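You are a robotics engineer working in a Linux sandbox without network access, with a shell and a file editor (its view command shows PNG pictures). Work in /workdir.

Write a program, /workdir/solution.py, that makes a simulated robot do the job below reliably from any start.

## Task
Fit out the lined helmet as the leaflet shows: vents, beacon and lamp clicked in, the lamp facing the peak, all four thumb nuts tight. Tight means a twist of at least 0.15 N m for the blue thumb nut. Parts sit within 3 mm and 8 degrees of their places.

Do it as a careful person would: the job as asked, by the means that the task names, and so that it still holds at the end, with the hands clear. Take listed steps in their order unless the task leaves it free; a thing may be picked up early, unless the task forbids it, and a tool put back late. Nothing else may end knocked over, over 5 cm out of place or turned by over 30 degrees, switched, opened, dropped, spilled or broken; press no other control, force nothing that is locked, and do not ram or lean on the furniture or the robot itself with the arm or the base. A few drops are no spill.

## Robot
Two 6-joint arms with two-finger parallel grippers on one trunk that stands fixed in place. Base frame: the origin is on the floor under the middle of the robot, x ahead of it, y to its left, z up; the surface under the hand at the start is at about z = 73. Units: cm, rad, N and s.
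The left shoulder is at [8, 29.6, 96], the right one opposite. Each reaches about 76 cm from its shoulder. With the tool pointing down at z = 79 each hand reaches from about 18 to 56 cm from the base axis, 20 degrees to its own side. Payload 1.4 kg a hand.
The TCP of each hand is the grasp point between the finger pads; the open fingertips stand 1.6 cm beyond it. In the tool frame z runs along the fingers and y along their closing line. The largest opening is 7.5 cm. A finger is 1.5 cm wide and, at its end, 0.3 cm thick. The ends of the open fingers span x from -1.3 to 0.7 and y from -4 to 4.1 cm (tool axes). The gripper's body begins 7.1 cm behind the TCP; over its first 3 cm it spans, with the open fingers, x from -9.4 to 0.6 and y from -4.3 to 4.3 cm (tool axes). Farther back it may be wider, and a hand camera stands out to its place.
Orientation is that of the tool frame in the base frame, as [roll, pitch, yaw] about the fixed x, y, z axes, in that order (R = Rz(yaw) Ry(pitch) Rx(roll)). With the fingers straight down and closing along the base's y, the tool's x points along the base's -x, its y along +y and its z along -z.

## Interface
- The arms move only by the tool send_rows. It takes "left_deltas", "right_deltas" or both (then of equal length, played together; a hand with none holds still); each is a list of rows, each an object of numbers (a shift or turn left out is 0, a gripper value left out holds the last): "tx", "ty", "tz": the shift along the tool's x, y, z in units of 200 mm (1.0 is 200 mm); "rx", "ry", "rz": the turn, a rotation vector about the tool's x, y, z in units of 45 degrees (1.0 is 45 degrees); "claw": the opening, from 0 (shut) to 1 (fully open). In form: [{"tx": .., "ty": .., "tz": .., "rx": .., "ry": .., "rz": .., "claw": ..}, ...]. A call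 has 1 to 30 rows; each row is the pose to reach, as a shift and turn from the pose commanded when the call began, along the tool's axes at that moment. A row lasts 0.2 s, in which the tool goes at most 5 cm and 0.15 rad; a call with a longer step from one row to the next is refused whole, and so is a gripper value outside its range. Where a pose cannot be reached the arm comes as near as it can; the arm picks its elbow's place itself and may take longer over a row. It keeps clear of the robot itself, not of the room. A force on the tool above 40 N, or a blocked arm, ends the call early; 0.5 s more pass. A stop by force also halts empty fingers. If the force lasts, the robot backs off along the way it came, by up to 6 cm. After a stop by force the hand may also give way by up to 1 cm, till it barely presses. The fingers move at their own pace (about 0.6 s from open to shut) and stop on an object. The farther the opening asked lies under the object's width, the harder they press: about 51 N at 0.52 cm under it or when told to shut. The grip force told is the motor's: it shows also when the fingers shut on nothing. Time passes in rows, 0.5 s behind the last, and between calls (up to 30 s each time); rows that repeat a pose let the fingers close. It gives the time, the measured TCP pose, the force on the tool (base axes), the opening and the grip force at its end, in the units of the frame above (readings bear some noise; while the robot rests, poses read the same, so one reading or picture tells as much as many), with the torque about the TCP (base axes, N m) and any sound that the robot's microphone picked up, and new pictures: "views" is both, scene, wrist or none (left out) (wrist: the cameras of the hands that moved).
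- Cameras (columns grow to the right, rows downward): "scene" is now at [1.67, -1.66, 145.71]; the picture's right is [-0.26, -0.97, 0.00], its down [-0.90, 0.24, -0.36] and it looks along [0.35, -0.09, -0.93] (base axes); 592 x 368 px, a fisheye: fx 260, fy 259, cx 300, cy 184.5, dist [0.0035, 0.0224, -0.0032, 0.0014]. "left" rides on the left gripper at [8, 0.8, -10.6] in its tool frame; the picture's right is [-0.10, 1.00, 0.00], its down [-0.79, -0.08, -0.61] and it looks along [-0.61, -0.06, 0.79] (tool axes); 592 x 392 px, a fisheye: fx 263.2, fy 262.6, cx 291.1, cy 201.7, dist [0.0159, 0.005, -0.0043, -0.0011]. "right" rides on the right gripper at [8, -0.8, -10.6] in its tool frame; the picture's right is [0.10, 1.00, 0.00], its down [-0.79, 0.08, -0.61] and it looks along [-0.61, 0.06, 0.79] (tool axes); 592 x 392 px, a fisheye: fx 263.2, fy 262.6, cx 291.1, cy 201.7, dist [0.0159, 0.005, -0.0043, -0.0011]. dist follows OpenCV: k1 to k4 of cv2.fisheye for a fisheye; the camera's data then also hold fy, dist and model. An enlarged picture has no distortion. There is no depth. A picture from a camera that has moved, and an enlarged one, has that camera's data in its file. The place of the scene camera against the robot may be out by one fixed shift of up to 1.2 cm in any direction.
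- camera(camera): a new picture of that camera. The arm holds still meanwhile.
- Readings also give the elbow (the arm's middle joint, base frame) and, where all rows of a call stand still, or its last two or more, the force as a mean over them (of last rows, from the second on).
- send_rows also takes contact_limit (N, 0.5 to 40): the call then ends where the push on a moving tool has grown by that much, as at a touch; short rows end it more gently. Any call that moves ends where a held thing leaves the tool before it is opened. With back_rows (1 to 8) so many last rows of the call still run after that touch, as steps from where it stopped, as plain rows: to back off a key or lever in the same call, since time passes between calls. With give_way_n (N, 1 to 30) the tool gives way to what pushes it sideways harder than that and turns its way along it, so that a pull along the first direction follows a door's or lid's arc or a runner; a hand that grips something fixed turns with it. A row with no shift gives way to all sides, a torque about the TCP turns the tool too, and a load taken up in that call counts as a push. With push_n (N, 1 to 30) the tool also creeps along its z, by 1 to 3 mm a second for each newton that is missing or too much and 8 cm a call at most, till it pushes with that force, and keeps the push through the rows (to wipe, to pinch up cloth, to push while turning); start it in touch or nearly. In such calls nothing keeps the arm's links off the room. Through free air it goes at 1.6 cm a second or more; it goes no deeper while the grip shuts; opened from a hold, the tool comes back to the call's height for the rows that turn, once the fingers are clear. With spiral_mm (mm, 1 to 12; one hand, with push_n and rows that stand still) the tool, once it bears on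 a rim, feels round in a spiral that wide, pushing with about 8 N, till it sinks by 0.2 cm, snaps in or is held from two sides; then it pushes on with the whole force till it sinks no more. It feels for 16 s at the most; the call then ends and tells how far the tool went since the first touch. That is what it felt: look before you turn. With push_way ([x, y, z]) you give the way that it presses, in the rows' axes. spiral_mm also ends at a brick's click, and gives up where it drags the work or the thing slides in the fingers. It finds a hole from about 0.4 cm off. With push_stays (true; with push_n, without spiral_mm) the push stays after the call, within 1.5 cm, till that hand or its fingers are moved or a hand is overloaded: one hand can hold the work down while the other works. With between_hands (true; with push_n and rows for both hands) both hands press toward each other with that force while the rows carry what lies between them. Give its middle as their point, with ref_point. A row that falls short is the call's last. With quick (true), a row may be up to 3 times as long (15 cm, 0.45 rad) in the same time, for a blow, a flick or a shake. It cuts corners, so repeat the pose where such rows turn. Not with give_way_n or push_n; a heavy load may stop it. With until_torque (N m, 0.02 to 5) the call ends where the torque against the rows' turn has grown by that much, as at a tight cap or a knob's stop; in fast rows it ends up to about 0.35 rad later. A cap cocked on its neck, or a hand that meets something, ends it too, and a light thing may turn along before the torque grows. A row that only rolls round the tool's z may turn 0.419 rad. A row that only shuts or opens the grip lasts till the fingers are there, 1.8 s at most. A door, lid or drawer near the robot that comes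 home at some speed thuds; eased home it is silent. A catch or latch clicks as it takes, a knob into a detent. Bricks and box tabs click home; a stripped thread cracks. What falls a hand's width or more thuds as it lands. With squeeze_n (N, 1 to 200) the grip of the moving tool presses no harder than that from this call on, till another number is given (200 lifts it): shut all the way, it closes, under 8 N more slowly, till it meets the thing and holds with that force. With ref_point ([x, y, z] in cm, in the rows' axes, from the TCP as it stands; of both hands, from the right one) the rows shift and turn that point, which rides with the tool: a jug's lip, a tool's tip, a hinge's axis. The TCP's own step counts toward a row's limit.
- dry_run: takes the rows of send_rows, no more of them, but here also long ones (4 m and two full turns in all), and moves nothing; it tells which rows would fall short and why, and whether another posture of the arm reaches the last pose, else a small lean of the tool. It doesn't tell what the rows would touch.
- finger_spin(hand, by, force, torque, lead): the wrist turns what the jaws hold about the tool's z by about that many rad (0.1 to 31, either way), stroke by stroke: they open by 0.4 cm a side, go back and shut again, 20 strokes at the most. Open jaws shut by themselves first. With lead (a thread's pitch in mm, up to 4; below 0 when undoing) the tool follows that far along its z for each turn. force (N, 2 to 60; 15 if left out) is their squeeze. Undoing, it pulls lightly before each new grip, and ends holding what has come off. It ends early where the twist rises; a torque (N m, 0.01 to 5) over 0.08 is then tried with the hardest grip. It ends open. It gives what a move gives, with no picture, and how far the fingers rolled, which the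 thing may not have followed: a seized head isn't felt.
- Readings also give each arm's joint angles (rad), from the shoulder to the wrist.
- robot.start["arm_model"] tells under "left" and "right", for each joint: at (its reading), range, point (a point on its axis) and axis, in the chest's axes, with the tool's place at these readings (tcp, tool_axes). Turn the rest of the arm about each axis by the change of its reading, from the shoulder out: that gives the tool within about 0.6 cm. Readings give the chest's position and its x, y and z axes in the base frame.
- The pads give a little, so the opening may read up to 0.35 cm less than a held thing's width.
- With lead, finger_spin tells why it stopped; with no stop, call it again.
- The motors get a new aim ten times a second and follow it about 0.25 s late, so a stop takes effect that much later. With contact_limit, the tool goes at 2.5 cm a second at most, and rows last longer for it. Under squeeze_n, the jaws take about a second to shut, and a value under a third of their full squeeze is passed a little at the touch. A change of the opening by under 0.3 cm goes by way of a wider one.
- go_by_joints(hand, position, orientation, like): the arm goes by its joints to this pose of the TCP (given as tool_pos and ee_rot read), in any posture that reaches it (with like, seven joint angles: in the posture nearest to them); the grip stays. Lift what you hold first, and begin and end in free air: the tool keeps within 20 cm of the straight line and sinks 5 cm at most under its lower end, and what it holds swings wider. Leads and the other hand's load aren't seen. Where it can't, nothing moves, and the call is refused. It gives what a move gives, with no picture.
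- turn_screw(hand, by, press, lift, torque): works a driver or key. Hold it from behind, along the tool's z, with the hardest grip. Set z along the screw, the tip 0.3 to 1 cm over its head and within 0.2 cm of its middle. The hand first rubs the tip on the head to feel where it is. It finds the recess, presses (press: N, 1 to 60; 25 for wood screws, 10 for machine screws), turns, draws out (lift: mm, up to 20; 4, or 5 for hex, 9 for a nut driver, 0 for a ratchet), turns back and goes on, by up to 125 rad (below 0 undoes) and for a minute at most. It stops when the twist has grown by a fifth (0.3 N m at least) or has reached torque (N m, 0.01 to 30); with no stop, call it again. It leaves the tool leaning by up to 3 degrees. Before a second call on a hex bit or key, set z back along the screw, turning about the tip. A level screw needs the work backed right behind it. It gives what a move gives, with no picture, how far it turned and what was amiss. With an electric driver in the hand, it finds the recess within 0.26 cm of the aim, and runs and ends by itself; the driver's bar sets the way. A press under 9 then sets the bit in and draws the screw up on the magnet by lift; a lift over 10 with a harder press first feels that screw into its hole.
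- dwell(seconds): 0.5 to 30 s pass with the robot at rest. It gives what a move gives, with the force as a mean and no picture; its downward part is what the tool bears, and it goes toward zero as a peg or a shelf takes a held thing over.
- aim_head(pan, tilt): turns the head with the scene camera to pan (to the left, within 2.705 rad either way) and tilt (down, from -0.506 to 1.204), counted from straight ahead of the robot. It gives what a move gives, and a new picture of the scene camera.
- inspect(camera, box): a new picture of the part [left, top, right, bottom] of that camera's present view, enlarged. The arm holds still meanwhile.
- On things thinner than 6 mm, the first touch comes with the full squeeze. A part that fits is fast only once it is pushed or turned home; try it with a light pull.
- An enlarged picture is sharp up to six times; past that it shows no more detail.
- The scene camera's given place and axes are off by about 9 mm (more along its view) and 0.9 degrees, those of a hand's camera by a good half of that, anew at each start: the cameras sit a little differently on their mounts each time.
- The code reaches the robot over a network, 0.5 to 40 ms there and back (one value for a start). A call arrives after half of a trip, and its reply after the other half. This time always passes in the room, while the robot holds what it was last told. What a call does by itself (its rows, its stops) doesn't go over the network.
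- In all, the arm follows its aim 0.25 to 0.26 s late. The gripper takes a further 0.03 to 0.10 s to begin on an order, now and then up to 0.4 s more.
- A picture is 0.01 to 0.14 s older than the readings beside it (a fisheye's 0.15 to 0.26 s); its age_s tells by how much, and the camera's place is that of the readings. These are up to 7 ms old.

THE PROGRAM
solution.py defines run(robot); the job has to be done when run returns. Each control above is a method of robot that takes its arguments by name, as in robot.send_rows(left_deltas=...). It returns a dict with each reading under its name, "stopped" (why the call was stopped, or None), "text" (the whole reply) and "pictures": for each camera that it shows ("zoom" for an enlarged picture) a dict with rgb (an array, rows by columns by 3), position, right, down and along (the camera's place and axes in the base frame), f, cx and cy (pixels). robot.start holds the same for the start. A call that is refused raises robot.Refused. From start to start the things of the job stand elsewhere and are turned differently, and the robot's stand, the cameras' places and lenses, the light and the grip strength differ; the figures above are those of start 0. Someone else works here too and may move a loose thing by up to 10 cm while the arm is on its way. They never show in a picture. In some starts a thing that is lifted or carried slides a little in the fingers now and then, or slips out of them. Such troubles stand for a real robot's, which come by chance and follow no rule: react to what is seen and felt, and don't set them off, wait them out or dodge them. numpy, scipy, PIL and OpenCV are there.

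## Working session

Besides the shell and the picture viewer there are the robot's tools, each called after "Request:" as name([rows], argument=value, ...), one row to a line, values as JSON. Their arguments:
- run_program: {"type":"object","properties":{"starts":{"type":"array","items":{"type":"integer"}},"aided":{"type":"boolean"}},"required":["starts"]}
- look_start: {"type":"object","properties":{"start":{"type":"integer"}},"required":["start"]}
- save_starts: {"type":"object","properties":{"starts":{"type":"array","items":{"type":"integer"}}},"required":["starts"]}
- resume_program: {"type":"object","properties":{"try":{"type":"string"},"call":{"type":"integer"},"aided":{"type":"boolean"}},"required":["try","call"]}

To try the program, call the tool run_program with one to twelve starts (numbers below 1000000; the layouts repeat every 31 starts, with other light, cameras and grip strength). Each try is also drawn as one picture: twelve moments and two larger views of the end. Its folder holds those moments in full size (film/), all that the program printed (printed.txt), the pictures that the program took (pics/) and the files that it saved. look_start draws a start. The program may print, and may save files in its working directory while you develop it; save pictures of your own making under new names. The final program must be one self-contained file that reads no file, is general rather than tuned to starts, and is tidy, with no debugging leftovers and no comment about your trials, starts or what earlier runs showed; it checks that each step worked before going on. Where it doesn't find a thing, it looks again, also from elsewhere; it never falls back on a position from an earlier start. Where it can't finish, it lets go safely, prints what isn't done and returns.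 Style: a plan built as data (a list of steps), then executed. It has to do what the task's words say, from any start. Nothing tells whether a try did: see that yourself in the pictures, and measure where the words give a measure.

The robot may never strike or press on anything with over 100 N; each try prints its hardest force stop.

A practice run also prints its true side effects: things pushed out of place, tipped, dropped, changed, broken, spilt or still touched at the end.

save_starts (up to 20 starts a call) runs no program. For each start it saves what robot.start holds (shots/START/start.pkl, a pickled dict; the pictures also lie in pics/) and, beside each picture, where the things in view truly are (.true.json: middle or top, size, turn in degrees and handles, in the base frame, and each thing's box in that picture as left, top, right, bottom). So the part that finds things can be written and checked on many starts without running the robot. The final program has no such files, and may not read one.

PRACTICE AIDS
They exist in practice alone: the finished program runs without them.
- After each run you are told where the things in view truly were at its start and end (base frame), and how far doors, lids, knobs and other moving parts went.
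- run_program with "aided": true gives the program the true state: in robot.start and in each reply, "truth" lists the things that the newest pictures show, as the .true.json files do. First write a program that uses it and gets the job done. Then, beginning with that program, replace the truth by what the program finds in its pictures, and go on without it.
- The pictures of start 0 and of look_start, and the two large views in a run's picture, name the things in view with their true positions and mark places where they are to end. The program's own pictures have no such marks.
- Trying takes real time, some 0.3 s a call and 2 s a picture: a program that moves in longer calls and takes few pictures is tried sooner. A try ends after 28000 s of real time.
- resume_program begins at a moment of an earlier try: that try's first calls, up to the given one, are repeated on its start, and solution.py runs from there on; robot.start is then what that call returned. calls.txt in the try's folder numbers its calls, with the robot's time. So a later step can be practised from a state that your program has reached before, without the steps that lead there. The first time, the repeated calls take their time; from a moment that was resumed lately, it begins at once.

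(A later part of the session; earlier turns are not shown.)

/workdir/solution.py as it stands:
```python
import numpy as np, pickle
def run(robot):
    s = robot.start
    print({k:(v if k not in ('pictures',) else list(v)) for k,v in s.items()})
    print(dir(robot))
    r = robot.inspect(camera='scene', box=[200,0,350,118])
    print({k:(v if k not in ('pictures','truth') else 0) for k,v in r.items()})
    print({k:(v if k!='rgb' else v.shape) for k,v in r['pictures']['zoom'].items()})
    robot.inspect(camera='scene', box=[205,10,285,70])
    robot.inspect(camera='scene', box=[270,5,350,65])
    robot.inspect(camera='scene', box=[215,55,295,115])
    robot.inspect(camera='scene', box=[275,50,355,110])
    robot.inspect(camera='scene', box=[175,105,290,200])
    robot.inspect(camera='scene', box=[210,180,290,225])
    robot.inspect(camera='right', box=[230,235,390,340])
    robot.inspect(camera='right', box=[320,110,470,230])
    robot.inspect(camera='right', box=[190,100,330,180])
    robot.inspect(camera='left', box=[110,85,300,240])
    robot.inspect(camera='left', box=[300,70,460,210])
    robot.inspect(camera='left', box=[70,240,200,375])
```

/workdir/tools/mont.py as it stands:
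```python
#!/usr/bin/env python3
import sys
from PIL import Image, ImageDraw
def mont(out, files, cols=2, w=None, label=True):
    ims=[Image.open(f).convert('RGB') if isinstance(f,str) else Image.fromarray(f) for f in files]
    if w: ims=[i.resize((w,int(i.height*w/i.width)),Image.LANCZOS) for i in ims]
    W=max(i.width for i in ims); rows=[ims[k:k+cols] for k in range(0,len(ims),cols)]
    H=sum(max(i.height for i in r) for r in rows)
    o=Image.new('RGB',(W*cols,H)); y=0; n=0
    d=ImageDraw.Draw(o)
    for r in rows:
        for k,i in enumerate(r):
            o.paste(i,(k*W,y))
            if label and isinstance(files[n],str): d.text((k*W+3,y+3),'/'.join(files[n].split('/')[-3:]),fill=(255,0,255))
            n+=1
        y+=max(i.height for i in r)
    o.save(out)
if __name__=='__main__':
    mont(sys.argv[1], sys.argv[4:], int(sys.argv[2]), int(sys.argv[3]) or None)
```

View /workdir/tmp/a.png

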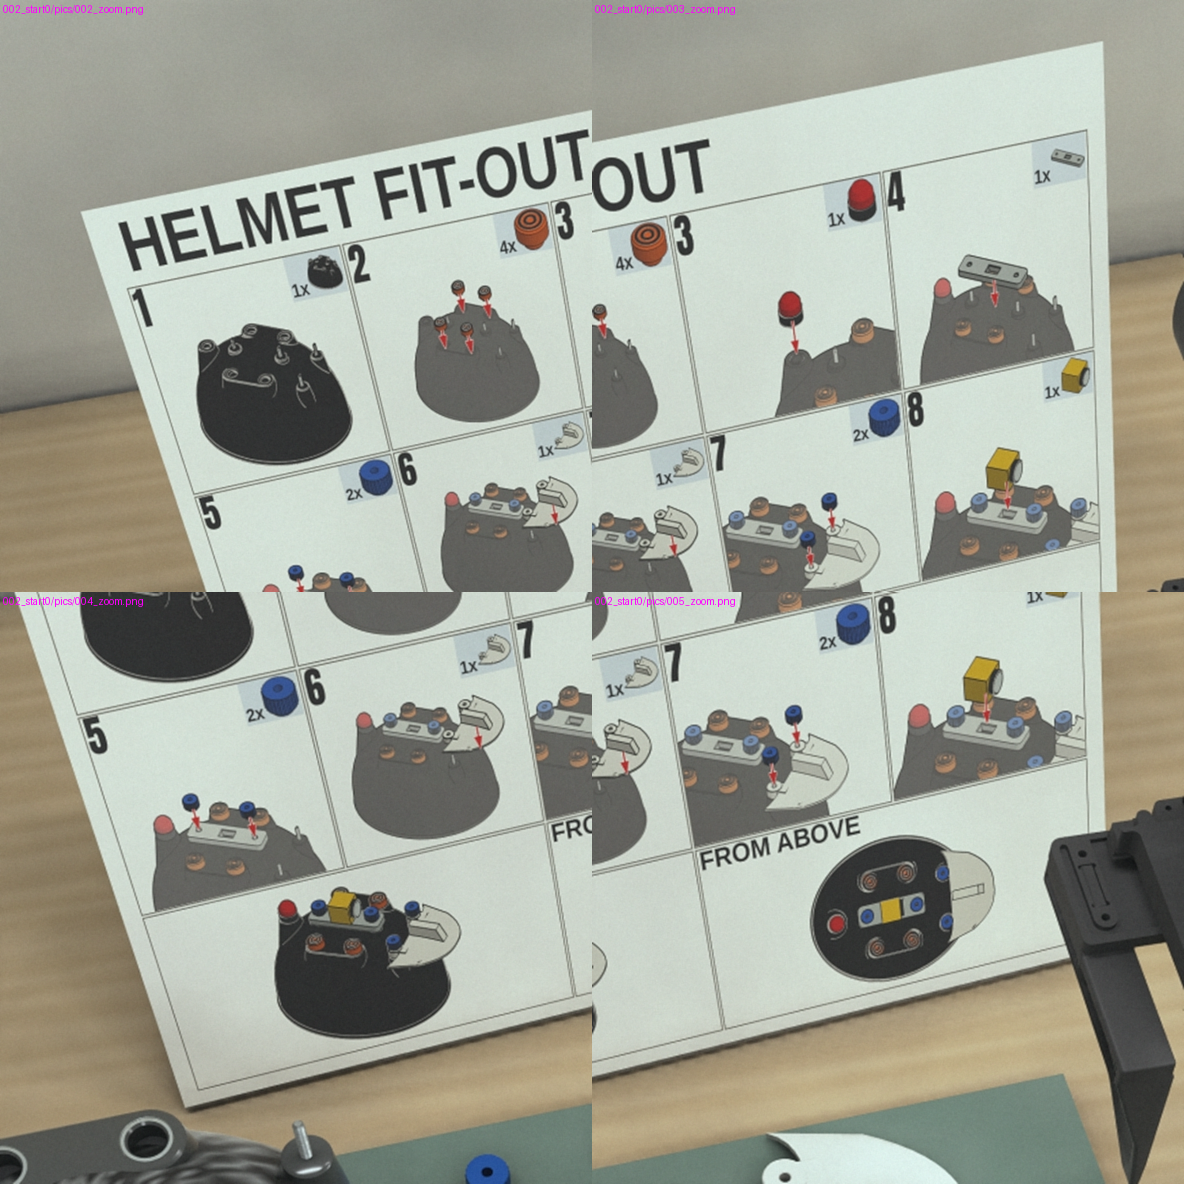

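View /workdir/tmp/b.png

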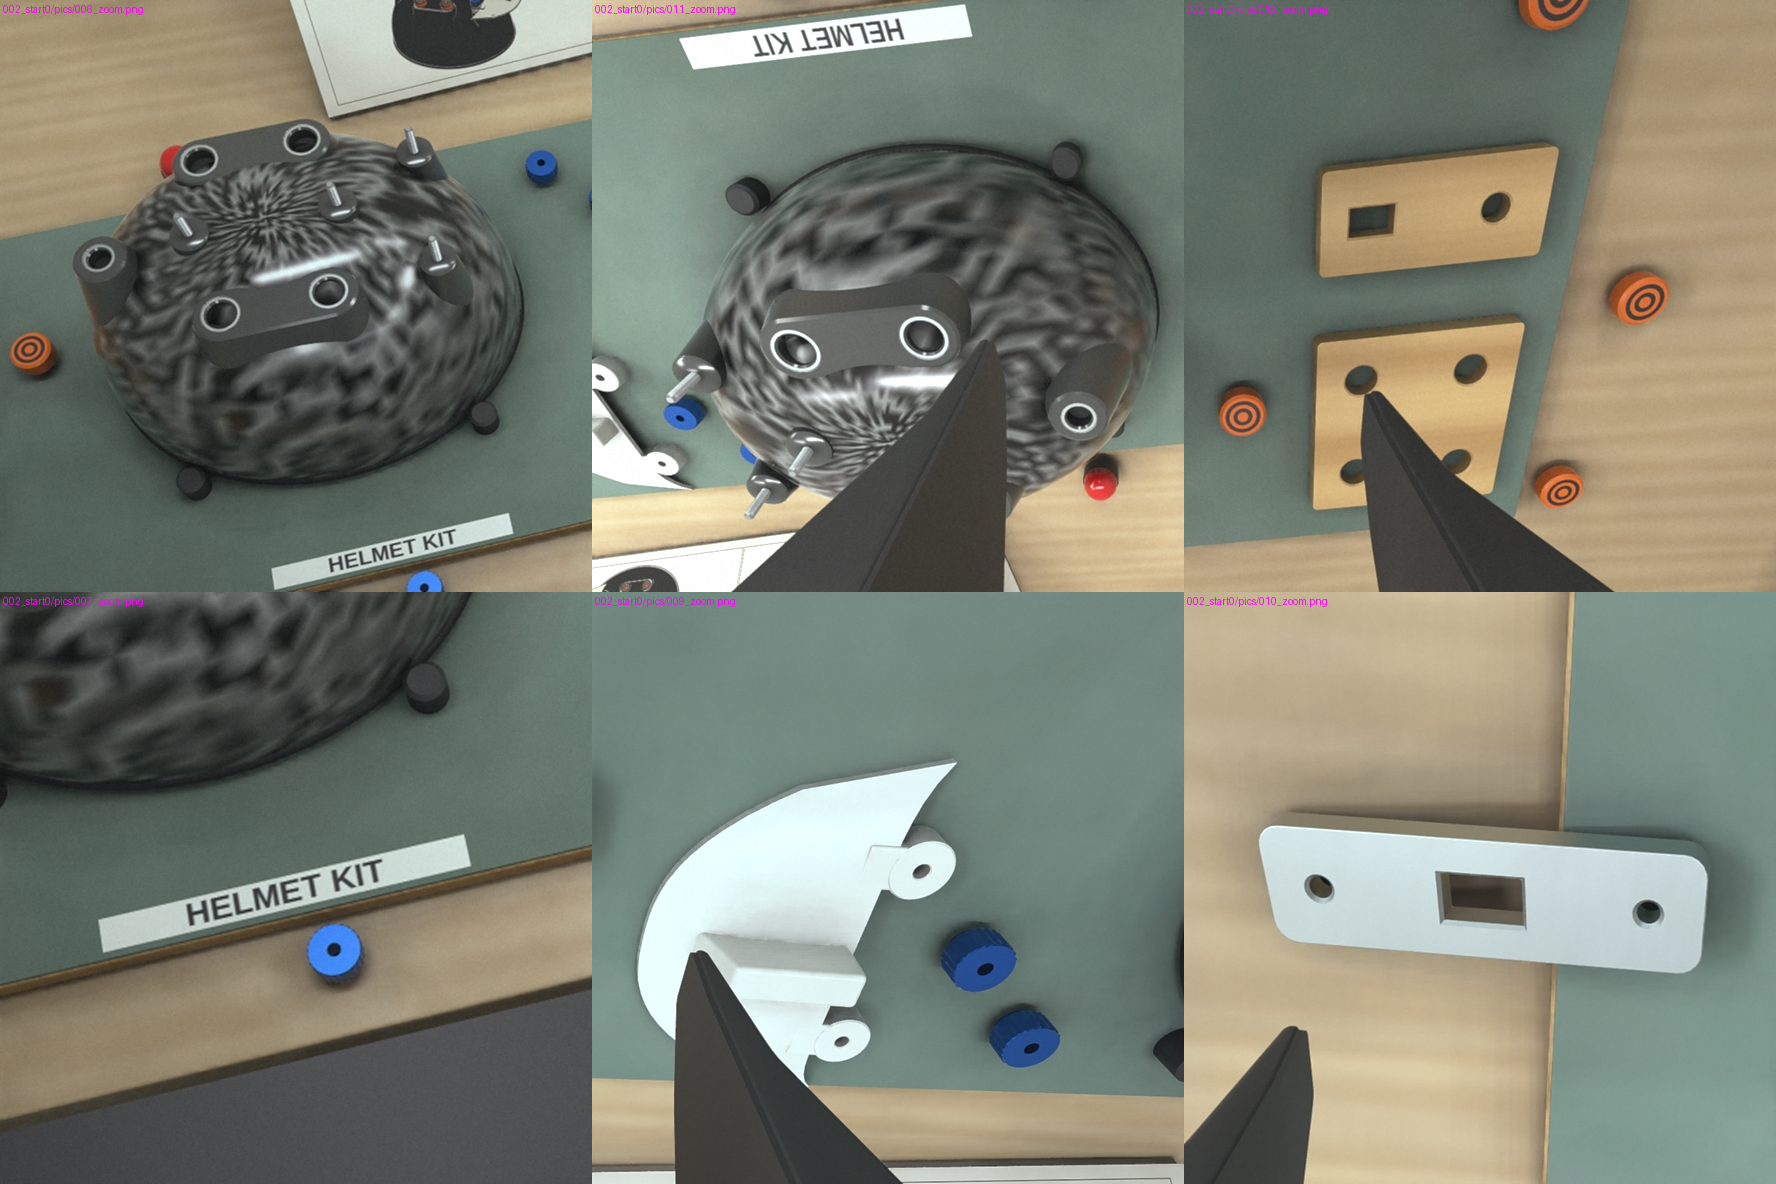

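```bash
cd /workdir && python3 - <<'EOF'
import json,pickle
for s in range(16):
    th={}
    for c in ('scene','left','right'):
        for t in json.load(open(f'shots/{s}/pics/000_{c}.true.json'))['things']:
            th[(t['name'],tuple(t['centre']))]=t
    st=pickle.load(open(f'shots/{s}/start.pkl','rb'))
    print('==',s,st['left_tool_pos'],st['right_tool_pos'],st['head pan, tilt'],st['chest position'])
    print('; '.join(f"{k[0].split()[-1]} {t['centre']} y{t['yaw']:.0f}"+(f" T{t['tilt']}" if t['tilt'] else '') for k,t in sorted(th.items())).replace(', ',','))
EOF
python3 tools/mont.py tmp/a.png 3 0 shots/{0,1,2,3,4,5,6,7,8,9,10,11}/pics/000_scene.png
```

```text
== 0 [31.42, 23.86, 102.32] [39.67, -29.84, 88.38] [-0.258, 1.201] [-0.01, -0.0, 95.99]
nut [23.2,6.5,73.7] y-170; nut [24.5,-33.0,73.7] y-163; nut [47.3,-10.7,74.9] y-177; nut [51.0,-7.0,74.9] y-106; board [40.0,8.0,74.4] y-90; lamp [21.3,25.1,74.9] y-119 T90; leaflet [71.0,-13.4,86.3] y-87; peak [47.5,-18.2,75.7] y-90; rail [43.0,-31.8,74.4] y-87 T9; helmet [42.5,10.0,81.9] y-90; beacon [57.3,17.6,74.7] y63; plug [26.5,42.0,75.1] y-21; plug [40.8,49.9,73.9] y13; plug [44.6,28.3,75.1] y101; plug [52.8,48.2,73.9] y-101
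== 1 [30.81, 29.82, 102.33] [27.21, -19.31, 102.34] [-0.204, 1.133] [0.01, 0.01, 96.0]
nut [32.3,-9.0,73.7] y-23; nut [32.4,-43.6,73.7] y-141; nut [33.6,-33.4,73.7] y-161; nut [38.5,-9.0,74.9] y109; board [50.0,-7.0,74.4] y-90; lamp [49.6,12.7,76.1] y164; peak [59.5,-33.8,75.7] y-169; rail [43.5,-53.1,73.4] y-10; helmet [52.5,-5.0,81.9] y-90; beacon [49.0,27.1,75.8] y8 T42; plug [35.2,19.9,75.1] y125; plug [48.6,32.9,73.9] y46; plug [69.0,7.3,73.9] y12
== 2 [30.5, 30.01, 102.2] [28.0, -18.27, 102.33] [-0.55, 1.072] [-0.01, 0.01, 95.99]
nut [26.4,-36.7,73.7] y54; nut [31.4,-15.7,74.9] y13; nut [31.6,-24.6,74.9] y-90; board [45.0,-7.0,74.4] y-90; lamp [31.6,7.1,76.1] y8; peak [49.8,-38.1,75.7] y-178; rail [37.6,-44.9,74.6] y-116; helmet [47.5,-5.0,81.9] y-90; beacon [34.4,20.6,75.6] y91 T90; plug [54.7,32.7,73.9] y73; plug [63.8,28.8,73.9] y148 T180; plug [64.4,-1.1,73.9] y84; plug [64.4,16.9,73.9] y-62
== 3 [29.27, 16.26, 102.37] [26.51, -6.11, 102.23] [0.449, 1.201] [-0.01, 0.01, 96.02]
nut [26.6,-33.2,73.7] y-111; nut [28.1,-2.4,73.7] y131; nut [43.6,-41.2,74.1] y-18 T90; board [45.0,-2.0,74.4] y-90; lamp [30.0,21.5,76.1] y-171; peak [52.5,-28.2,75.7] y-90; rail [33.4,-15.1,74.6] y94; helmet [47.5,0.0,81.9] y-90; beacon [35.7,37.5,74.7] y142; plug [26.6,3.7,73.9] y11 T180; plug [34.1,26.7,75.1] y-142; plug [37.2,20.7,75.3] y-51 T54
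== 4 [25.12, 10.93, 102.29] [25.95, -8.28, 102.32] [-0.325, 1.077] [0.02, -0.03, 95.98]
nut [33.1,-40.2,73.7] y-175; nut [34.1,-5.7,74.9] y8; nut [41.5,-36.3,73.7] y-28; nut [45.7,-33.7,74.9] y-89; board [45.0,3.0,74.4] y-90; lamp [32.8,21.2,76.1] y-46; peak [39.3,-19.7,75.7] y-6; rail [28.5,-14.4,74.3] y71 T14; helmet [47.5,5.0,81.9] y-90; beacon [40.6,21.5,75.9] y-7; plug [30.7,29.0,75.1] y-91; plug [32.4,11.3,75.1] y-5; plug [38.8,40.7,75.1] y-163; plug [46.1,42.6,73.9] y-53
== 5 [24.98, 10.8, 102.34] [29.53, -15.28, 102.32] [-0.066, 0.73] [-0.02, -0.02, 95.98]
nut [27.9,-21.4,73.7] y81; nut [32.5,-25.7,74.9] y-97; nut [46.1,-7.7,74.9] y81; nut [52.8,-8.2,74.9] y-52; board [45.0,8.0,74.4] y-90; lamp [60.0,45.2,76.1] y23; peak [52.5,-18.2,75.7] y-90; rail [38.8,-38.0,73.4] y-12; helmet [47.5,10.0,81.9] y-90; beacon [33.3,22.3,75.9] y47; plug [26.6,15.0,73.9] y167; plug [30.3,30.1,75.1] y113; plug [43.9,27.3,75.1] y106; plug [44.2,37.5,75.1] y101
== 6 [25.82, 9.12, 102.38] [24.68, -11.65, 102.28] [-0.443, 1.201] [0.0, 0.01, 96.01]
nut [24.0,-22.2,74.0] y-128 T48; nut [30.1,-27.0,74.9] y113; nut [36.9,-28.1,74.9] y-86; nut [41.7,-40.2,74.9] y-7; board [40.0,-7.0,74.4] y-90; lamp [29.9,33.6,74.9] y-57; peak [30.4,-50.3,74.5] y52; rail [44.4,-31.2,74.6] y-121; helmet [42.5,-5.0,81.9] y-90; beacon [58.5,17.4,74.7] y-113; plug [25.2,-5.6,75.1] y-59; plug [31.5,25.6,75.3] y-129 T15; plug [39.2,26.4,75.3] y69 T54; plug [53.0,30.9,75.1] y133
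== 7 [27.53, 44.28, 102.22] [28.43, -17.45, 102.34] [0.298, 1.072] [0.01, 0.01, 96.0]
nut [29.0,-35.5,73.7] y-174; nut [31.6,-30.2,74.9] y37; nut [39.6,-12.4,74.9] y-154; nut [40.3,-22.4,74.9] y35; board [45.0,3.0,74.4] y-90; lamp [34.7,32.1,76.1] y10; peak [52.0,-19.8,75.7] y162; rail [52.0,-40.8,73.4] y140; helmet [47.5,5.0,81.9] y-90; beacon [53.5,46.2,74.4] y-151 T100; plug [30.4,17.2,75.1] y3; plug [39.0,42.0,74.3] y7 T90; plug [63.3,35.9,73.9] y116
== 8 [30.57, 29.86, 102.29] [30.69, -31.97, 102.35] [-0.286, 1.129] [-0.0, 0.02, 95.99]
nut [24.9,-47.1,74.1] y176 T90; nut [27.5,-11.9,74.9] y-179; nut [28.9,-46.5,74.1] y-3 T90; nut [30.9,-51.1,73.7] y-45; board [40.0,-7.0,74.4] y-90; lamp [44.0,11.8,76.1] y-171; leaflet [69.8,-30.3,86.3] y-86; peak [47.5,-33.2,75.7] y-90; rail [45.7,-44.3,74.6] y31; helmet [42.5,-5.0,81.9] y-90; beacon [31.4,13.9,75.9] y-85; plug [26.9,5.1,75.1] y71; plug [30.6,24.0,75.1] y-66; plug [44.9,30.0,75.1] y39; plug [58.4,26.6,73.9] y107
== 9 [24.78, 11.33, 102.33] [30.13, -14.43, 102.31] [0.229, 0.649] [0.01, 0.01, 95.98]
nut [33.0,-33.3,73.7] y84; nut [36.4,-37.4,73.7] y-164; nut [38.0,-7.0,74.9] y-74; nut [46.0,-32.6,74.9] y155; board [50.0,3.0,74.4] y-90; lamp [32.5,16.6,74.9] y-15; peak [55.0,-20.9,75.7] y-46; rail [54.4,-35.4,74.6] y32 T15; helmet [52.5,5.0,81.9] y-90; beacon [73.2,38.5,74.4] y-93 T90; plug [35.6,29.5,75.1] y-120; plug [44.3,40.7,75.1] y23; plug [45.4,25.8,75.3] y-5 T54
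== 10 [25.5, 9.47, 102.32] [29.99, -14.5, 102.3] [-0.253, 1.201] [-0.02, -0.0, 96.0]
nut [25.2,-46.3,73.7] y-102; nut [32.1,-46.4,73.7] y85; nut [34.7,-24.7,74.9] y-174; nut [46.4,-43.2,74.9] y-25; board [40.0,-7.0,74.4] y-90; lamp [51.5,13.8,76.1] y-12; peak [46.6,-31.8,75.7] y157; rail [22.2,-13.0,73.4] y88; helmet [42.5,-5.0,81.9] y-90; beacon [30.4,34.5,74.4] y-7 T90; plug [28.3,8.0,75.1] y70; plug [29.1,26.8,75.1] y77; plug [44.5,32.8,73.9] y58; plug [54.9,28.9,75.1] y133
== 11 [26.22, 46.0, 102.05] [26.08, -46.27, 102.21] [0.288, 1.201] [-0.0, 0.0, 95.99]
nut [36.5,-18.0,74.9] y86; nut [38.8,-11.9,74.9] y134; nut [43.8,-17.6,74.9] y176; lamp [39.9,23.5,76.1] y74; peak [56.7,-35.9,75.7] y-13; rail [44.0,-40.9,74.5] y-60 T11; beacon [51.3,38.9,74.7] y89; plug [45.2,39.6,73.9] y107; plug [49.0,23.5,75.1] y150; plug [69.6,33.4,74.3] y81 T90; plug [70.1,18.9,73.9] y73 T180
== 12 [30.57, 29.83, 102.19] [28.91, -38.48, 102.32] [-0.276, 1.201] [0.0, -0.01, 96.01]
nut [17.7,-41.7,73.7] y100; nut [19.4,-53.2,73.7] y156; nut [21.1,-26.8,74.9] y13; nut [36.0,-49.1,74.9] y-87; board [35.0,-12.0,74.4] y-90; lamp [20.5,15.1,76.1] y-69; leaflet [65.9,-35.7,86.3] y-87; peak [42.9,-37.1,75.7] y-167; rail [32.0,-39.0,74.6] y-90; helmet [37.5,-10.0,81.9] y-90; beacon [65.8,14.2,74.7] y-33 T158; plug [21.1,10.0,75.1] y94; plug [51.4,-15.9,73.9] y4; plug [52.0,0.6,73.9] y-28; plug [52.1,20.7,73.9] y177
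== 13 [31.22, 34.71, 102.32] [39.78, -30.21, 88.38] [0.337, 1.031] [-0.01, 0.0, 96.0]
nut [16.7,-28.4,73.7] y-92; nut [17.2,3.4,73.7] y-92; nut [21.2,-17.5,74.9] y-178; nut [36.6,-32.2,73.7] y-54; board [35.0,8.0,74.4] y-90; lamp [53.0,42.3,74.9] y-86; leaflet [72.7,-16.2,86.3] y-106; peak [43.5,-10.4,75.7] y-93; rail [25.7,-29.4,74.6] y42; helmet [37.5,10.0,81.9] y-90; beacon [21.3,45.2,75.9] y167; plug [22.3,38.8,75.1] y167; plug [24.2,34.0,75.1] y102; plug [36.6,30.1,75.1] y88; plug [45.2,27.6,75.1] y94
== 14 [25.74, 9.04, 102.36] [28.29, -17.59, 102.26] [0.129, 1.014] [0.01, 0.0, 96.0]
nut [42.2,-23.5,74.9] y110; nut [46.5,-39.1,74.9] y-8; nut [48.5,-47.6,74.9] y108; nut [60.9,-46.5,74.9] y-152; board [55.0,-12.0,74.4] y-90; lamp [36.5,-7.1,74.7] y-87 T90; peak [62.5,-38.2,75.7] y-90; rail [38.7,-44.1,74.3] y112 T14; helmet [57.5,-10.0,81.9] y-90; beacon [53.8,24.6,75.9] y-132; plug [50.4,8.4,75.1] y27; plug [55.0,13.3,75.5] y-91 T90; plug [69.4,20.4,75.1] y171; plug [74.3,-0.9,73.9] y177
== 15 [25.31, 10.51, 102.29] [25.96, -8.67, 102.31] [-0.096, 1.201] [0.02, 0.01, 96.0]
nut [23.4,-16.2,74.9] y91; nut [24.2,-10.0,74.9] y-100; nut [37.0,-24.1,74.9] y-177; nut [42.3,-21.9,74.9] y-114; board [35.0,-2.0,74.4] y-90; lamp [30.6,20.0,76.1] y88; peak [43.4,-35.0,75.7] y-158; rail [31.8,-42.0,74.3] y-88 T9; helmet [37.5,0.0,81.9] y-90; beacon [36.1,37.6,74.7] y75; plug [23.1,34.8,75.1] y-88; plug [23.2,25.8,75.1] y164; plug [27.2,39.8,73.9] y-109
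```

View /workdir/tmp/a.png

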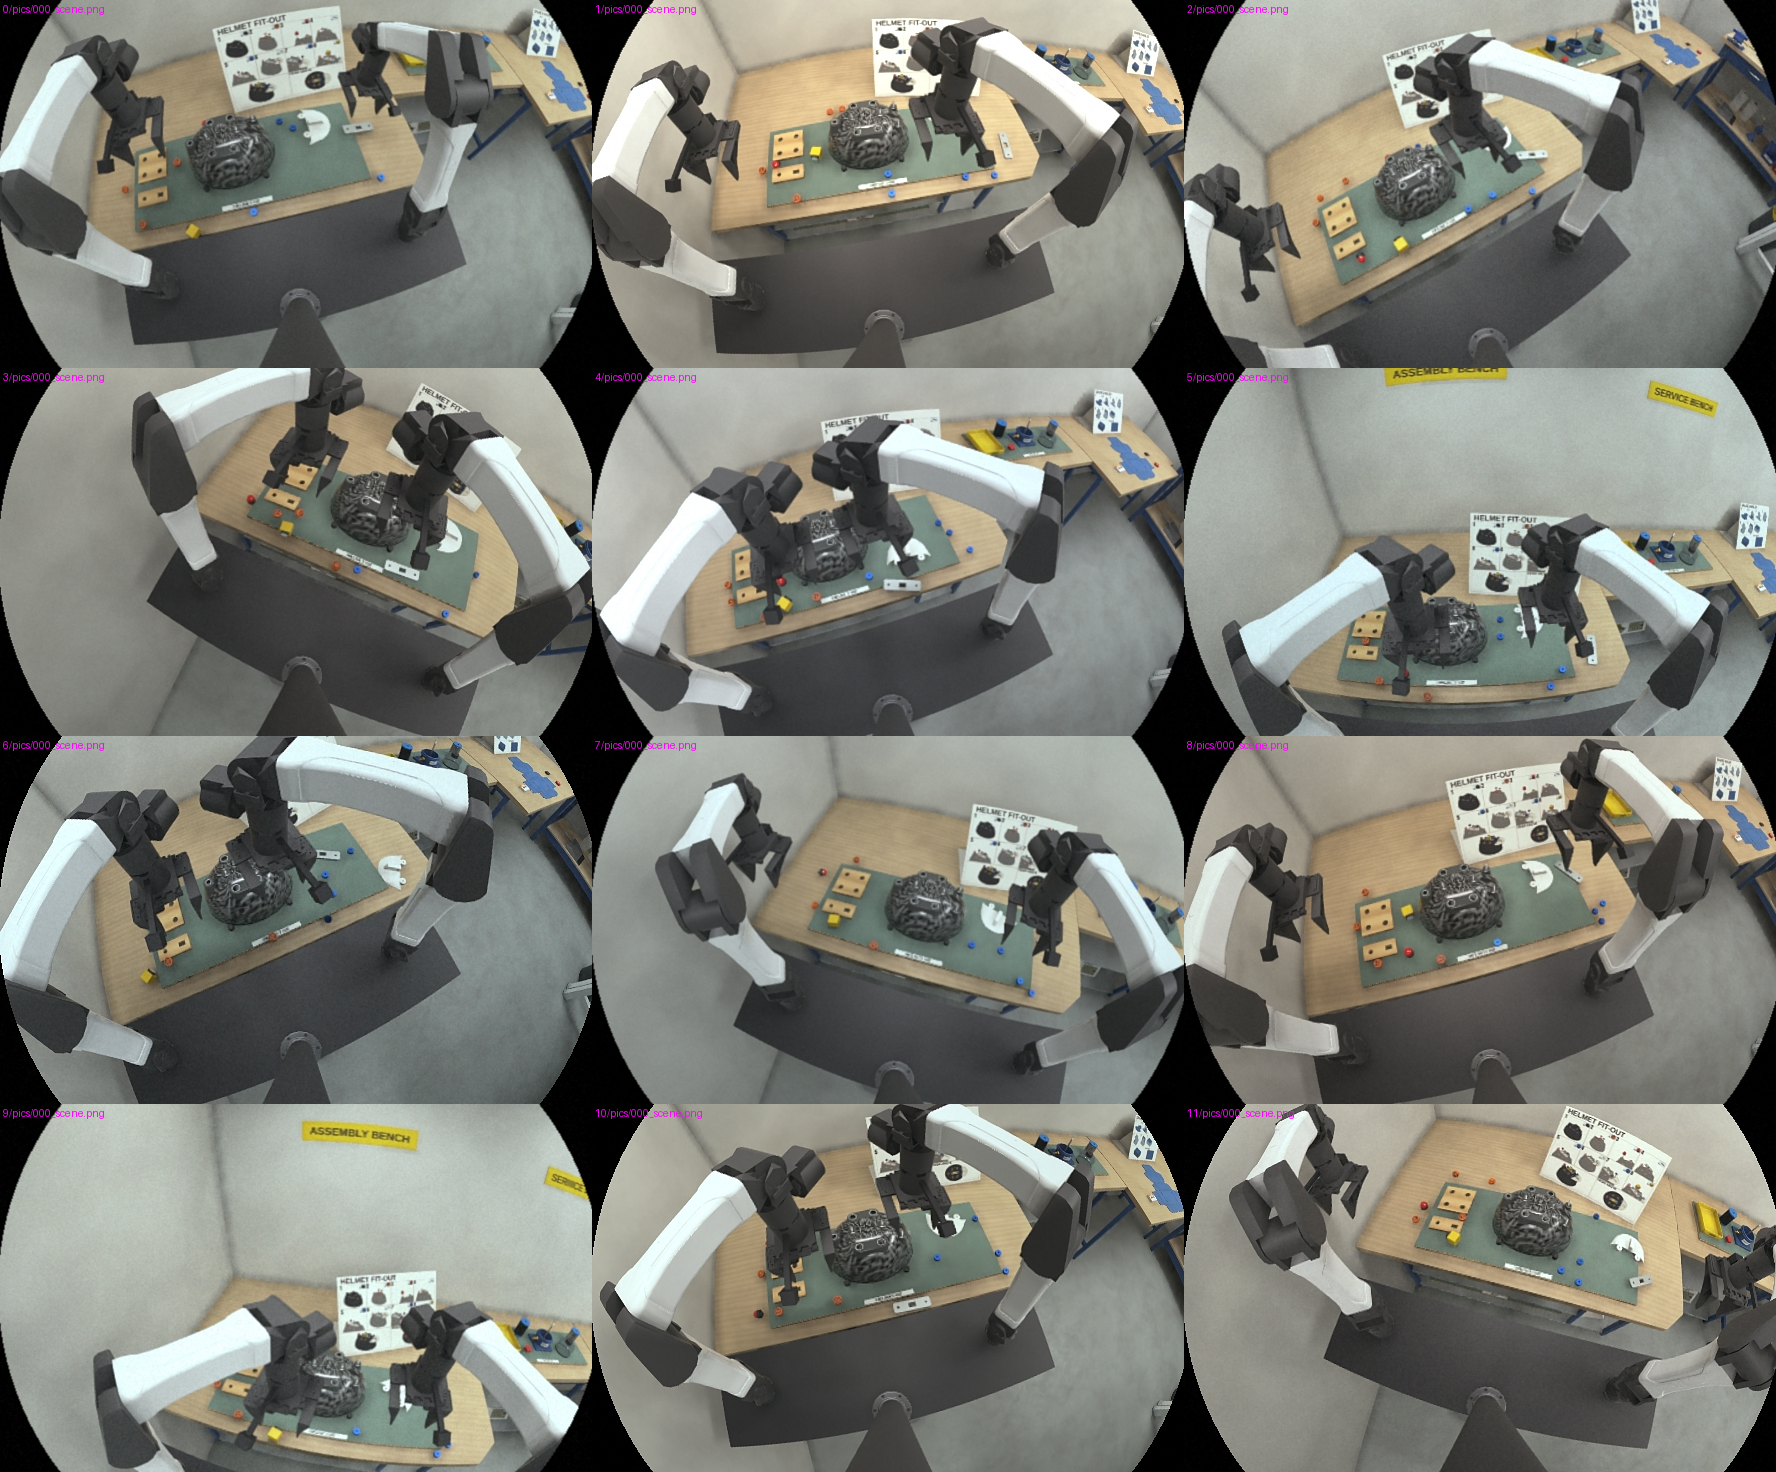

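```bash
mkdir -p /workdir/src && cd /workdir && cat > src/base0.py <<'EOF'
import time, pickle, os
import numpy as np, cv2
from scipy.spatial.transform import Rotation as Rot

def pose(R=None,p=(0,0,0)):
    T=np.eye(4)
    if R is not None: T[:3,:3]=R
    T[:3,3]=p
    return T
def rotv(v): return Rot.from_rotvec(v).as_matrix()
def logr(R): return Rot.from_matrix(R).as_rotvec()
inv=np.linalg.inv
DOWN=np.diag([-1.,1,-1])
def down(yaw=0,tilt=0,side=0):
    return rotv([0,0,np.radians(yaw)])@rotv([0,-np.radians(tilt),0])@rotv([np.radians(side),0,0])@DOWN
LOG=[]
class R0:
    def __init__(s,robot):
        s.robot=robot; s.last=dict(robot.start); s.cmd={h:s.read(h) for h in ('left','right')}
        LOG.append(('start',{},strip(robot.start),0))
    def read(s,h):
        return pose(Rot.from_euler('xyz',s.last[h+'_ee_rot']).as_matrix(),s.last[h+'_tool_pos'])
    def call(s,name,**kw):
        t=time.time(); r=getattr(s.robot,name)(**kw); s.last.update(r)
        d=strip(r); d['cmd']={h:T.copy() for h,T in s.cmd.items()}
        d['state']={k:v for k,v in s.last.items() if k.startswith(('left_','right_'))}
        LOG.append((name,kw,d,time.time()-t)); return r
    def move(s,h,T,claw=None,step=3.,hold=0,n=None,**kw):
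        while True:
            D=inv(s.cmd[h])@T; v=logr(D[:3,:3]); p=D[:3,3]
            N=n or int(max(1,np.ceil(np.linalg.norm(p)/step),np.ceil(np.linalg.norm(v)/.13)))
            m=min(N,30-hold); rows=[]
            for k in list(range(1,m+1))+[m]*hold:
                r=dict(zip(('tx','ty','tz','rx','ry','rz'),map(float,np.r_[p*k/N/20,v*k/N/(np.pi/4)])))
                if claw is not None: r['claw']=claw/7.5
                rows.append(r)
            s.cmd[h]=s.cmd[h]@pose(rotv(v*m/N),p*m/N)
            r=s.call('send_rows',**{h+'_deltas':rows},**kw)
            if r['stopped']: print('stopped',r['stopped'])
            if m==N or r['stopped']: return r
    def err(s,h,T=None):
        T=s.cmd[h] if T is None else T
        M=s.read(h); return np.r_[M[:3,3]-T[:3,3],np.degrees(logr(M[:3,:3]@T[:3,:3].T))].round(2)
def strip(r):
    d=dict(r); d['pictures']={k:{a:b for a,b in v.items() if a!='rgb'} for k,v in r.get('pictures',{}).items()}
    return d
def save(): pickle.dump(LOG,open('log.pkl','wb'))
np.set_printoptions(suppress=True,precision=3,linewidth=160)
EOF
cat src/base0.py > solution.py; cat >> solution.py <<'EOF'
def run(robot):
    t0=time.time(); r=R0(robot)
    print(os.cpu_count(), time.time())
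    r.move('left',pose(down(20,20),[25,50,100])); print(r.err('left'))
    r.move('right',pose(down(-20,20),[25,-50,100])); print(r.err('right'))
    x=r.call('aim_head',pan=0,tilt=1.05)
    H=np.array([t['centre'] for t in x['truth'] if t['name']=='lined helmet'][0])
    for h,sg in (('left',1),('right',-1)):
        for (dx,dy,z,yaw,tilt,side) in [(0,14,100,-20,10,0),(-2,8,99,-50,15,0),(2,3,98,-30,20,0),(2,3,98,10,20,-20),(0,0,97,-80,20,20),(0,3,97,-30,40,0),(-5,25,90,0,0,0),(-5,25,90,-70,0,0),(-5,25,90,60,0,0),(5,28,86,0,30,0)]:
            x=r.move(h,pose(down(yaw*sg,tilt,side*sg),[H[0]+dx,H[1]+dy*sg,z]),hold=2,views='wrist')
            print(h,r.err(h),x[h+'_ft_force'],x[h+'_joint angles'])
        r.move(h,pose(down(20*sg,20),[25,50*sg,100]))
    print(x['text'])
    print([(l[0],round(l[3],1)) for l in LOG]); print(time.time()-t0)
    save()
EOF
```

```text
(no output)
```

Request:
run_program(starts=[0,3,8,15], aided=true)

```text
start 0: the program crashed; ended at 6 s after 3 calls; force stops 0; side effects: none; picture: runs/003_start0/film.png
truly, at the start (base frame, cm): lamp rail middle [43.0, -31.8, 74.4], turned -87.0 degrees; helmet peak middle [47.5, -18.2, 75.7], turned -90.0 degrees; vent plug middle [26.5, 42.0, 75.1], turned -21.0 degrees; vent plug middle [40.8, 49.9, 73.9], turned 13.0 degrees; vent plug middle [44.6, 28.3, 75.1], turned 101.0 degrees; vent plug middle [52.8, 48.2, 73.9], turned -101.0 degrees; red beacon middle [57.3, 17.6, 74.7], turned 63.0 degrees; blue thumb nut middle [24.5, -33.0, 73.7], turned -163.0 degrees; blue thumb nut middle [47.3, -10.7, 74.9], turned -177.0 degrees; blue thumb nut middle [23.2, 6.5, 73.7], turned -170.0 degrees; blue thumb nut middle [51.0, -7.0, 74.9], turned -106.0 degrees; helmet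 lamp middle [21.3, 25.1, 74.9], turned -119.0 degrees; lined helmet middle [42.5, 10.0, 81.9], turned -90.0 degrees; helmet kit board middle [40.0, 8.0, 74.4], turned -90.0 degrees; helmet leaflet middle [71.0, -13.4, 86.3], turned -87.0 degrees
truly, at the end (base frame, cm): lamp rail middle [43.0, -31.8, 74.4], turned -87.0 degrees; helmet peak middle [47.5, -18.2, 75.7], turned -90.0 degrees; vent plug middle [26.5, 42.0, 75.1], turned -21.0 degrees; vent plug middle [40.8, 49.9, 73.9], turned 13.0 degrees; vent plug middle [44.6, 28.3, 75.1], turned 101.0 degrees; vent plug middle [52.8, 48.2, 73.9], turned -101.0 degrees; red beacon middle [57.3, 17.6, 74.7], turned 63.0 degrees; blue thumb nut middle [24.5, -33.0, 73.7], turned -163.0 degrees; blue thumb nut middle [47.3, -10.7, 74.9], turned -177.0 degrees; blue thumb nut middle [23.2, 6.5, 73.7], turned -170.0 degrees; blue thumb nut middle [51.0, -7.0, 74.9], turned -106.0 degrees; helmet lamp middle [21.3, 25.1, 74.9], turned -119.0 degrees
2 1797995964.4424868
[-0.23 -0.28  0.13 -0.1   0.52  0.  ]
[ 0.01  0.06 -0.44 -0.04  0.45 -0.1 ]
Traceback (most recent call last):
  File "solution.py", line 55, in run
    H=np.array([t['centre'] for t in x['truth'] if t['name']=='lined helmet'][0])
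               ~~~~~~~~~~~~~~~~~~~~~~~~~~~~~~~~~~~~~~~~~~~~~~~~~~~~~~~~~~~~~~^^^
IndexError: list index out of range

start 3: the program crashed; ended at 8 s after 3 calls; force stops 0; side effects: none; picture: runs/003_start3/film.png
truly, at the start (base frame, cm): lamp rail middle [33.4, -15.1, 74.6], turned 94.0 degrees; helmet peak middle [52.5, -28.2, 75.7], turned -90.0 degrees; vent plug middle [34.1, 26.7, 75.1], turned -142.0 degrees; vent plug middle [26.6, 3.7, 73.9], turned 11.0 degrees; vent plug middle [37.2, 20.7, 75.3], turned -51.0 degrees; red beacon middle [35.7, 37.5, 74.7], turned 142.0 degrees; blue thumb nut middle [28.1, -2.4, 73.7], turned 131.0 degrees; blue thumb nut middle [26.6, -33.2, 73.7], turned -111.0 degrees; blue thumb nut middle [43.6, -41.2, 74.1], turned -18.0 degrees; helmet lamp middle [30.0, 21.5, 76.1], turned -171.0 degrees; lined helmet middle [47.5, 0.0, 81.9], turned -90.0 degrees; helmet kit board middle [45.0, -2.0, 74.4], turned -90.0 degrees
truly, at the end (base frame, cm): lamp rail middle [33.4, -15.1, 74.6], turned 94.0 degrees; helmet peak middle [52.5, -28.2, 75.7], turned -90.0 degrees; vent plug middle [62.2, 31.0, 73.9], turned -70.0 degrees; vent plug middle [34.1, 26.7, 75.1], turned -142.0 degrees; vent plug middle [26.6, 3.7, 73.9], turned 11.0 degrees; vent plug middle [37.2, 20.7, 75.3], turned -51.0 degrees; red beacon middle [35.7, 37.5, 74.7], turned 142.0 degrees; blue thumb nut middle [28.1, -2.4, 73.7], turned 131.0 degrees; blue thumb nut middle [26.6, -33.2, 73.7], turned -111.0 degrees; blue thumb nut middle [43.6, -41.2, 74.1], turned -18.0 degrees; helmet lamp middle [30.0, 21.5, 76.1], turned -171.0 degrees
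2 1797995966.7839403
[-0.19 -0.23 -0.12  0.    0.25 -0.05]
[-0.15  0.17 -0.13 -0.    0.55 -0.04]
Traceback (most recent call last):
  File "solution.py", line 55, in run
    H=np.array([t['centre'] for t in x['truth'] if t['name']=='lined helmet'][0])
               ~~~~~~~~~~~~~~~~~~~~~~~~~~~~~~~~~~~~~~~~~~~~~~~~~~~~~~~~~~~~~~^^^
IndexError: list index out of range

start 8: the program crashed; ended at 5 s after 3 calls; force stops 0; side effects: none; picture: runs/003_start8/film.png
truly, at the start (base frame, cm): lamp rail middle [45.7, -44.3, 74.6], turned 31.0 degrees; helmet peak middle [47.5, -33.2, 75.7], turned -90.0 degrees; vent plug middle [30.6, 24.0, 75.1], turned -66.0 degrees; vent plug middle [26.9, 5.1, 75.1], turned 71.0 degrees; vent plug middle [44.9, 30.0, 75.1], turned 39.0 degrees; vent plug middle [58.4, 26.6, 73.9], turned 107.0 degrees; red beacon middle [31.4, 13.9, 75.9], turned -85.0 degrees; blue thumb nut middle [27.5, -11.9, 74.9], turned -179.0 degrees; blue thumb nut middle [24.9, -47.1, 74.1], turned 176.0 degrees; blue thumb nut middle [30.9, -51.1, 73.7], turned -45.0 degrees; blue thumb nut middle [28.9, -46.5, 74.1], turned -3.0 degrees; helmet lamp middle [44.0, 11.8, 76.1], turned -171.0 degrees; lined helmet middle [42.5, -5.0, 81.9], turned -90.0 degrees; helmet kit board middle [40.0, -7.0, 74.4], turned -90.0 degrees; helmet leaflet middle [69.8, -30.3, 86.3], turned -86.0 degrees
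truly, at the end (base frame, cm): lamp rail middle [45.7, -44.3, 74.6], turned 31.0 degrees; helmet peak middle [47.5, -33.2, 75.7], turned -90.0 degrees; vent plug middle [30.6, 24.0, 75.1], turned -66.0 degrees; vent plug middle [26.9, 5.1, 75.1], turned 71.0 degrees; vent plug middle [44.9, 30.0, 75.1], turned 39.0 degrees; vent plug middle [58.4, 26.6, 73.9], turned 107.0 degrees; red beacon middle [31.4, 13.9, 75.9], turned -85.0 degrees; blue thumb nut middle [27.5, -11.9, 74.9], turned -179.0 degrees; blue thumb nut middle [24.9, -47.1, 74.1], turned 176.0 degrees; blue thumb nut middle [30.9, -51.1, 73.7], turned -45.0 degrees; blue thumb nut middle [28.9, -46.5, 74.1], turned -3.0 degrees; helmet lamp middle [44.0, 11.8, 76.1], turned -171.0 degrees
2 1797995969.7440555
stopped stopped in row 8 (left hand): the arm was blocked (forearm on something outside); the commanded pose is now the measured one
[ 1.21 -4.23  0.54 -2.54  2.04 -6.31]
[-0.03  0.11  0.06 -0.11  0.59  0.21]
Traceback (most recent call last):
  File "solution.py", line 55, in run
    H=np.array([t['centre'] for t in x['truth'] if t['name']=='lined helmet'][0])
               ~~~~~~~~~~~~~~~~~~~~~~~~~~~~~~~~~~~~~~~~~~~~~~~~~~~~~~~~~~~~~~^^^
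IndexError: list index out of range

start 15: the program crashed; ended at 8 s after 3 calls; force stops 0; side effects: none; picture: runs/003_start15/film.png
truly, at the start (base frame, cm): lamp rail middle [31.8, -42.0, 74.3], turned -88.0 degrees; helmet peak middle [43.4, -35.0, 75.7], turned -158.0 degrees; vent plug middle [23.2, 25.8, 75.1], turned 164.0 degrees; vent plug middle [27.2, 39.8, 73.9], turned -109.0 degrees; vent plug middle [23.1, 34.8, 75.1], turned -88.0 degrees; red beacon middle [36.1, 37.6, 74.7], turned 75.0 degrees; blue thumb nut middle [24.2, -10.0, 74.9], turned -100.0 degrees; blue thumb nut middle [42.3, -21.9, 74.9], turned -114.0 degrees; blue thumb nut middle [37.0, -24.1, 74.9], turned -177.0 degrees; blue thumb nut middle [23.4, -16.2, 74.9], turned 91.0 degrees; helmet lamp middle [30.6, 20.0, 76.1], turned 88.0 degrees; lined helmet middle [37.5, 0.0, 81.9], turned -90.0 degrees; helmet kit board middle [35.0, -2.0, 74.4], turned -90.0 degrees
truly, at the end (base frame, cm): lamp rail middle [31.8, -42.0, 74.3], turned -88.0 degrees; helmet peak middle [43.4, -35.0, 75.7], turned -158.0 degrees; vent plug middle [23.2, 25.8, 75.1], turned 164.0 degrees; vent plug middle [27.2, 39.8, 73.9], turned -109.0 degrees; vent plug middle [23.1, 34.8, 75.1], turned -88.0 degrees; vent plug middle [51.5, -4.1, 73.9], turned -172.0 degrees; red beacon middle [36.1, 37.6, 74.7], turned 75.0 degrees; blue thumb nut middle [24.2, -10.0, 74.9], turned -100.0 degrees; blue thumb nut middle [42.3, -21.9, 74.9], turned -114.0 degrees; blue thumb nut middle [37.0, -24.1, 74.9], turned -177.0 degrees; blue thumb nut middle [23.4, -16.2, 74.9], turned 91.0 degrees; helmet lamp middle [30.6, 20.0, 76.1], turned 88.0 degrees
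2 1797995968.0929222
[-0.25 -0.23 -0.19 -0.18  0.24 -0.06]
[-0.26  0.19 -0.34  0.12  0.39 -0.21]
Traceback (most recent call last):
  File "solution.py", line 55, in run
    H=np.array([t['centre'] for t in x['truth'] if t['name']=='lined helmet'][0])
               ~~~~~~~~~~~~~~~~~~~~~~~~~~~~~~~~~~~~~~~~~~~~~~~~~~~~~~~~~~~~~~^^^
IndexError: list index out of range
```

```bash
cd /workdir; ls runs; head -n 1 runs/*/printed.txt | cut -c1-100; head -n 26 runs/003*/printed.txt
```

```text
002_start0
003_start0
003_start15
003_start3
003_start8
==> runs/002_start0/printed.txt <==
{'stopped': None, 'text': 't: 0.0\nleft_tool_pos: [31.42, 23.86, 102.32]\nleft_ee_rot: [-3.136, 0.00

==> runs/003_start0/printed.txt <==
2 1797995964.4424868

==> runs/003_start15/printed.txt <==
2 1797995968.0929222

==> runs/003_start3/printed.txt <==
2 1797995966.7839403

==> runs/003_start8/printed.txt <==
2 1797995969.7440555
==> runs/003_start0/printed.txt <==
2 1797995964.4424868
[-0.23 -0.28  0.13 -0.1   0.52  0.  ]
[ 0.01  0.06 -0.44 -0.04  0.45 -0.1 ]
Traceback (most recent call last):
  File "solution.py", line 55, in run
    H=np.array([t['centre'] for t in x['truth'] if t['name']=='lined helmet'][0])
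               ~~~~~~~~~~~~~~~~~~~~~~~~~~~~~~~~~~~~~~~~~~~~~~~~~~~~~~~~~~~~~~^^^
IndexError: list index out of range

==> runs/003_start15/printed.txt <==
2 1797995968.0929222
[-0.25 -0.23 -0.19 -0.18  0.24 -0.06]
[-0.26  0.19 -0.34  0.12  0.39 -0.21]
Traceback (most recent call last):
  File "solution.py", line 55, in run
    H=np.array([t['centre'] for t in x['truth'] if t['name']=='lined helmet'][0])
               ~~~~~~~~~~~~~~~~~~~~~~~~~~~~~~~~~~~~~~~~~~~~~~~~~~~~~~~~~~~~~~^^^
IndexError: list index out of range

==> runs/003_start3/printed.txt <==
2 1797995966.7839403
[-0.19 -0.23 -0.12  0.    0.25 -0.05]
[-0.15  0.17 -0.13 -0.    0.55 -0.04]
Traceback (most recent call last):
  File "solution.py", line 55, in run
    H=np.array([t['centre'] for t in x['truth'] if t['name']=='lined helmet'][0])
               ~~~~~~~~~~~~~~~~~~~~~~~~~~~~~~~~~~~~~~~~~~~~~~~~~~~~~~~~~~~~~~^^^
IndexError: list index out of range

==> runs/003_start8/printed.txt <==
2 1797995969.7440555
stopped stopped in row 8 (left hand): the arm was blocked (forearm on something outside); the commanded pose is now the measured one
[ 1.21 -4.23  0.54 -2.54  2.04 -6.31]
[-0.03  0.11  0.06 -0.11  0.59  0.21]
Traceback (most recent call last):
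  File "solution.py", line 55, in run
    H=np.array([t['centre'] for t in x['truth'] if t['name']=='lined helmet'][0])
               ~~~~~~~~~~~~~~~~~~~~~~~~~~~~~~~~~~~~~~~~~~~~~~~~~~~~~~~~~~~~~~^^^
IndexError: list index out of range
```

```bash
cd /workdir; cat > tools/cam.py <<'EOF'
import json,numpy as np,cv2
def load(p):
    c=json.load(open(p.replace('.png','.json'))); c['rgb']=cv2.imread(p)[:,:,::-1].copy(); return c
def camT(c):
    T=np.eye(4); R=np.array([c['right'],c['down'],c['along']],float).T
    u,_,v=np.linalg.svd(R); T[:3,:3]=u@v; T[:3,3]=c['position']; return T
def proj(c,P,T=None):
    T=camT(c) if T is None else T
    Q=(np.asarray(P,float)-T[:3,3])@T[:3,:3]
    if 'dist' in c:
        r=np.hypot(Q[...,0],Q[...,1])+1e-12; th=np.arctan2(r,Q[...,2]); k=c['dist']
        d=th*(1+k[0]*th**2+k[1]*th**4+k[2]*th**6+k[3]*th**8)/r
    else: d=1/Q[...,2]
    return np.stack([c['f']*Q[...,0]*d+c['cx'],c.get('fy',c['f'])*Q[...,1]*d+c['cy']],-1)
def top(c,z,x0,x1,y0,y1,s,T=None):
    X,Y=np.meshgrid(np.arange(x1,x0,-1/s),np.arange(y1,y0,-1/s),indexing='ij')
    uv=proj(c,np.stack([X,Y,X*0+z],-1),T).astype('f4')
    return cv2.remap(c['rgb'],uv[...,0],uv[...,1],cv2.INTER_CUBIC)
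EOF
python3 - <<'EOF'
import sys; sys.path.insert(0,'tools')
from cam import *; from mont import mont
o=[]
for s,b in ((0,(40,8)),(8,(40,-7))):
    c=load(f'runs/003_start{s}/pics/001_scene.png')
    im=top(c,73,b[0]-40,b[0]+70,b[1]-80,b[1]+80,5.5)
    for k in range(-80,81,10):
        cv2.line(im,(int((80-k)*5.5),0),(int((80-k)*5.5),999),(255,0,255),1); cv2.putText(im,str(k),(int((80-k)*5.5),12),0,.4,(255,255,0))
    for k in range(-40,71,10):
        cv2.line(im,(0,int((70-k)*5.5)),(999,int((70-k)*5.5)),(255,0,255),1); cv2.putText(im,str(k),(0,int((70-k)*5.5)),0,.4,(255,255,0))
    o+=[im]
mont('tmp/a.png',o+['runs/003_start0/pics/001_scene.png','runs/003_start8/pics/001_scene.png'],2,880)
EOF
```

```text
Traceback (most recent call last):
  File "<stdin>", line 5, in <module>
  File "/workdir/tools/cam.py", line 3, in load
    c=json.load(open(p.replace('.png','.json'))); c['rgb']=cv2.imread(p)[:,:,::-1].copy(); return c
                ~~~~^^^^^^^^^^^^^^^^^^^^^^^^^^^
FileNotFoundError: [Errno 2] No such file or directory: 'runs/003_start0/pics/001_scene.json'
```

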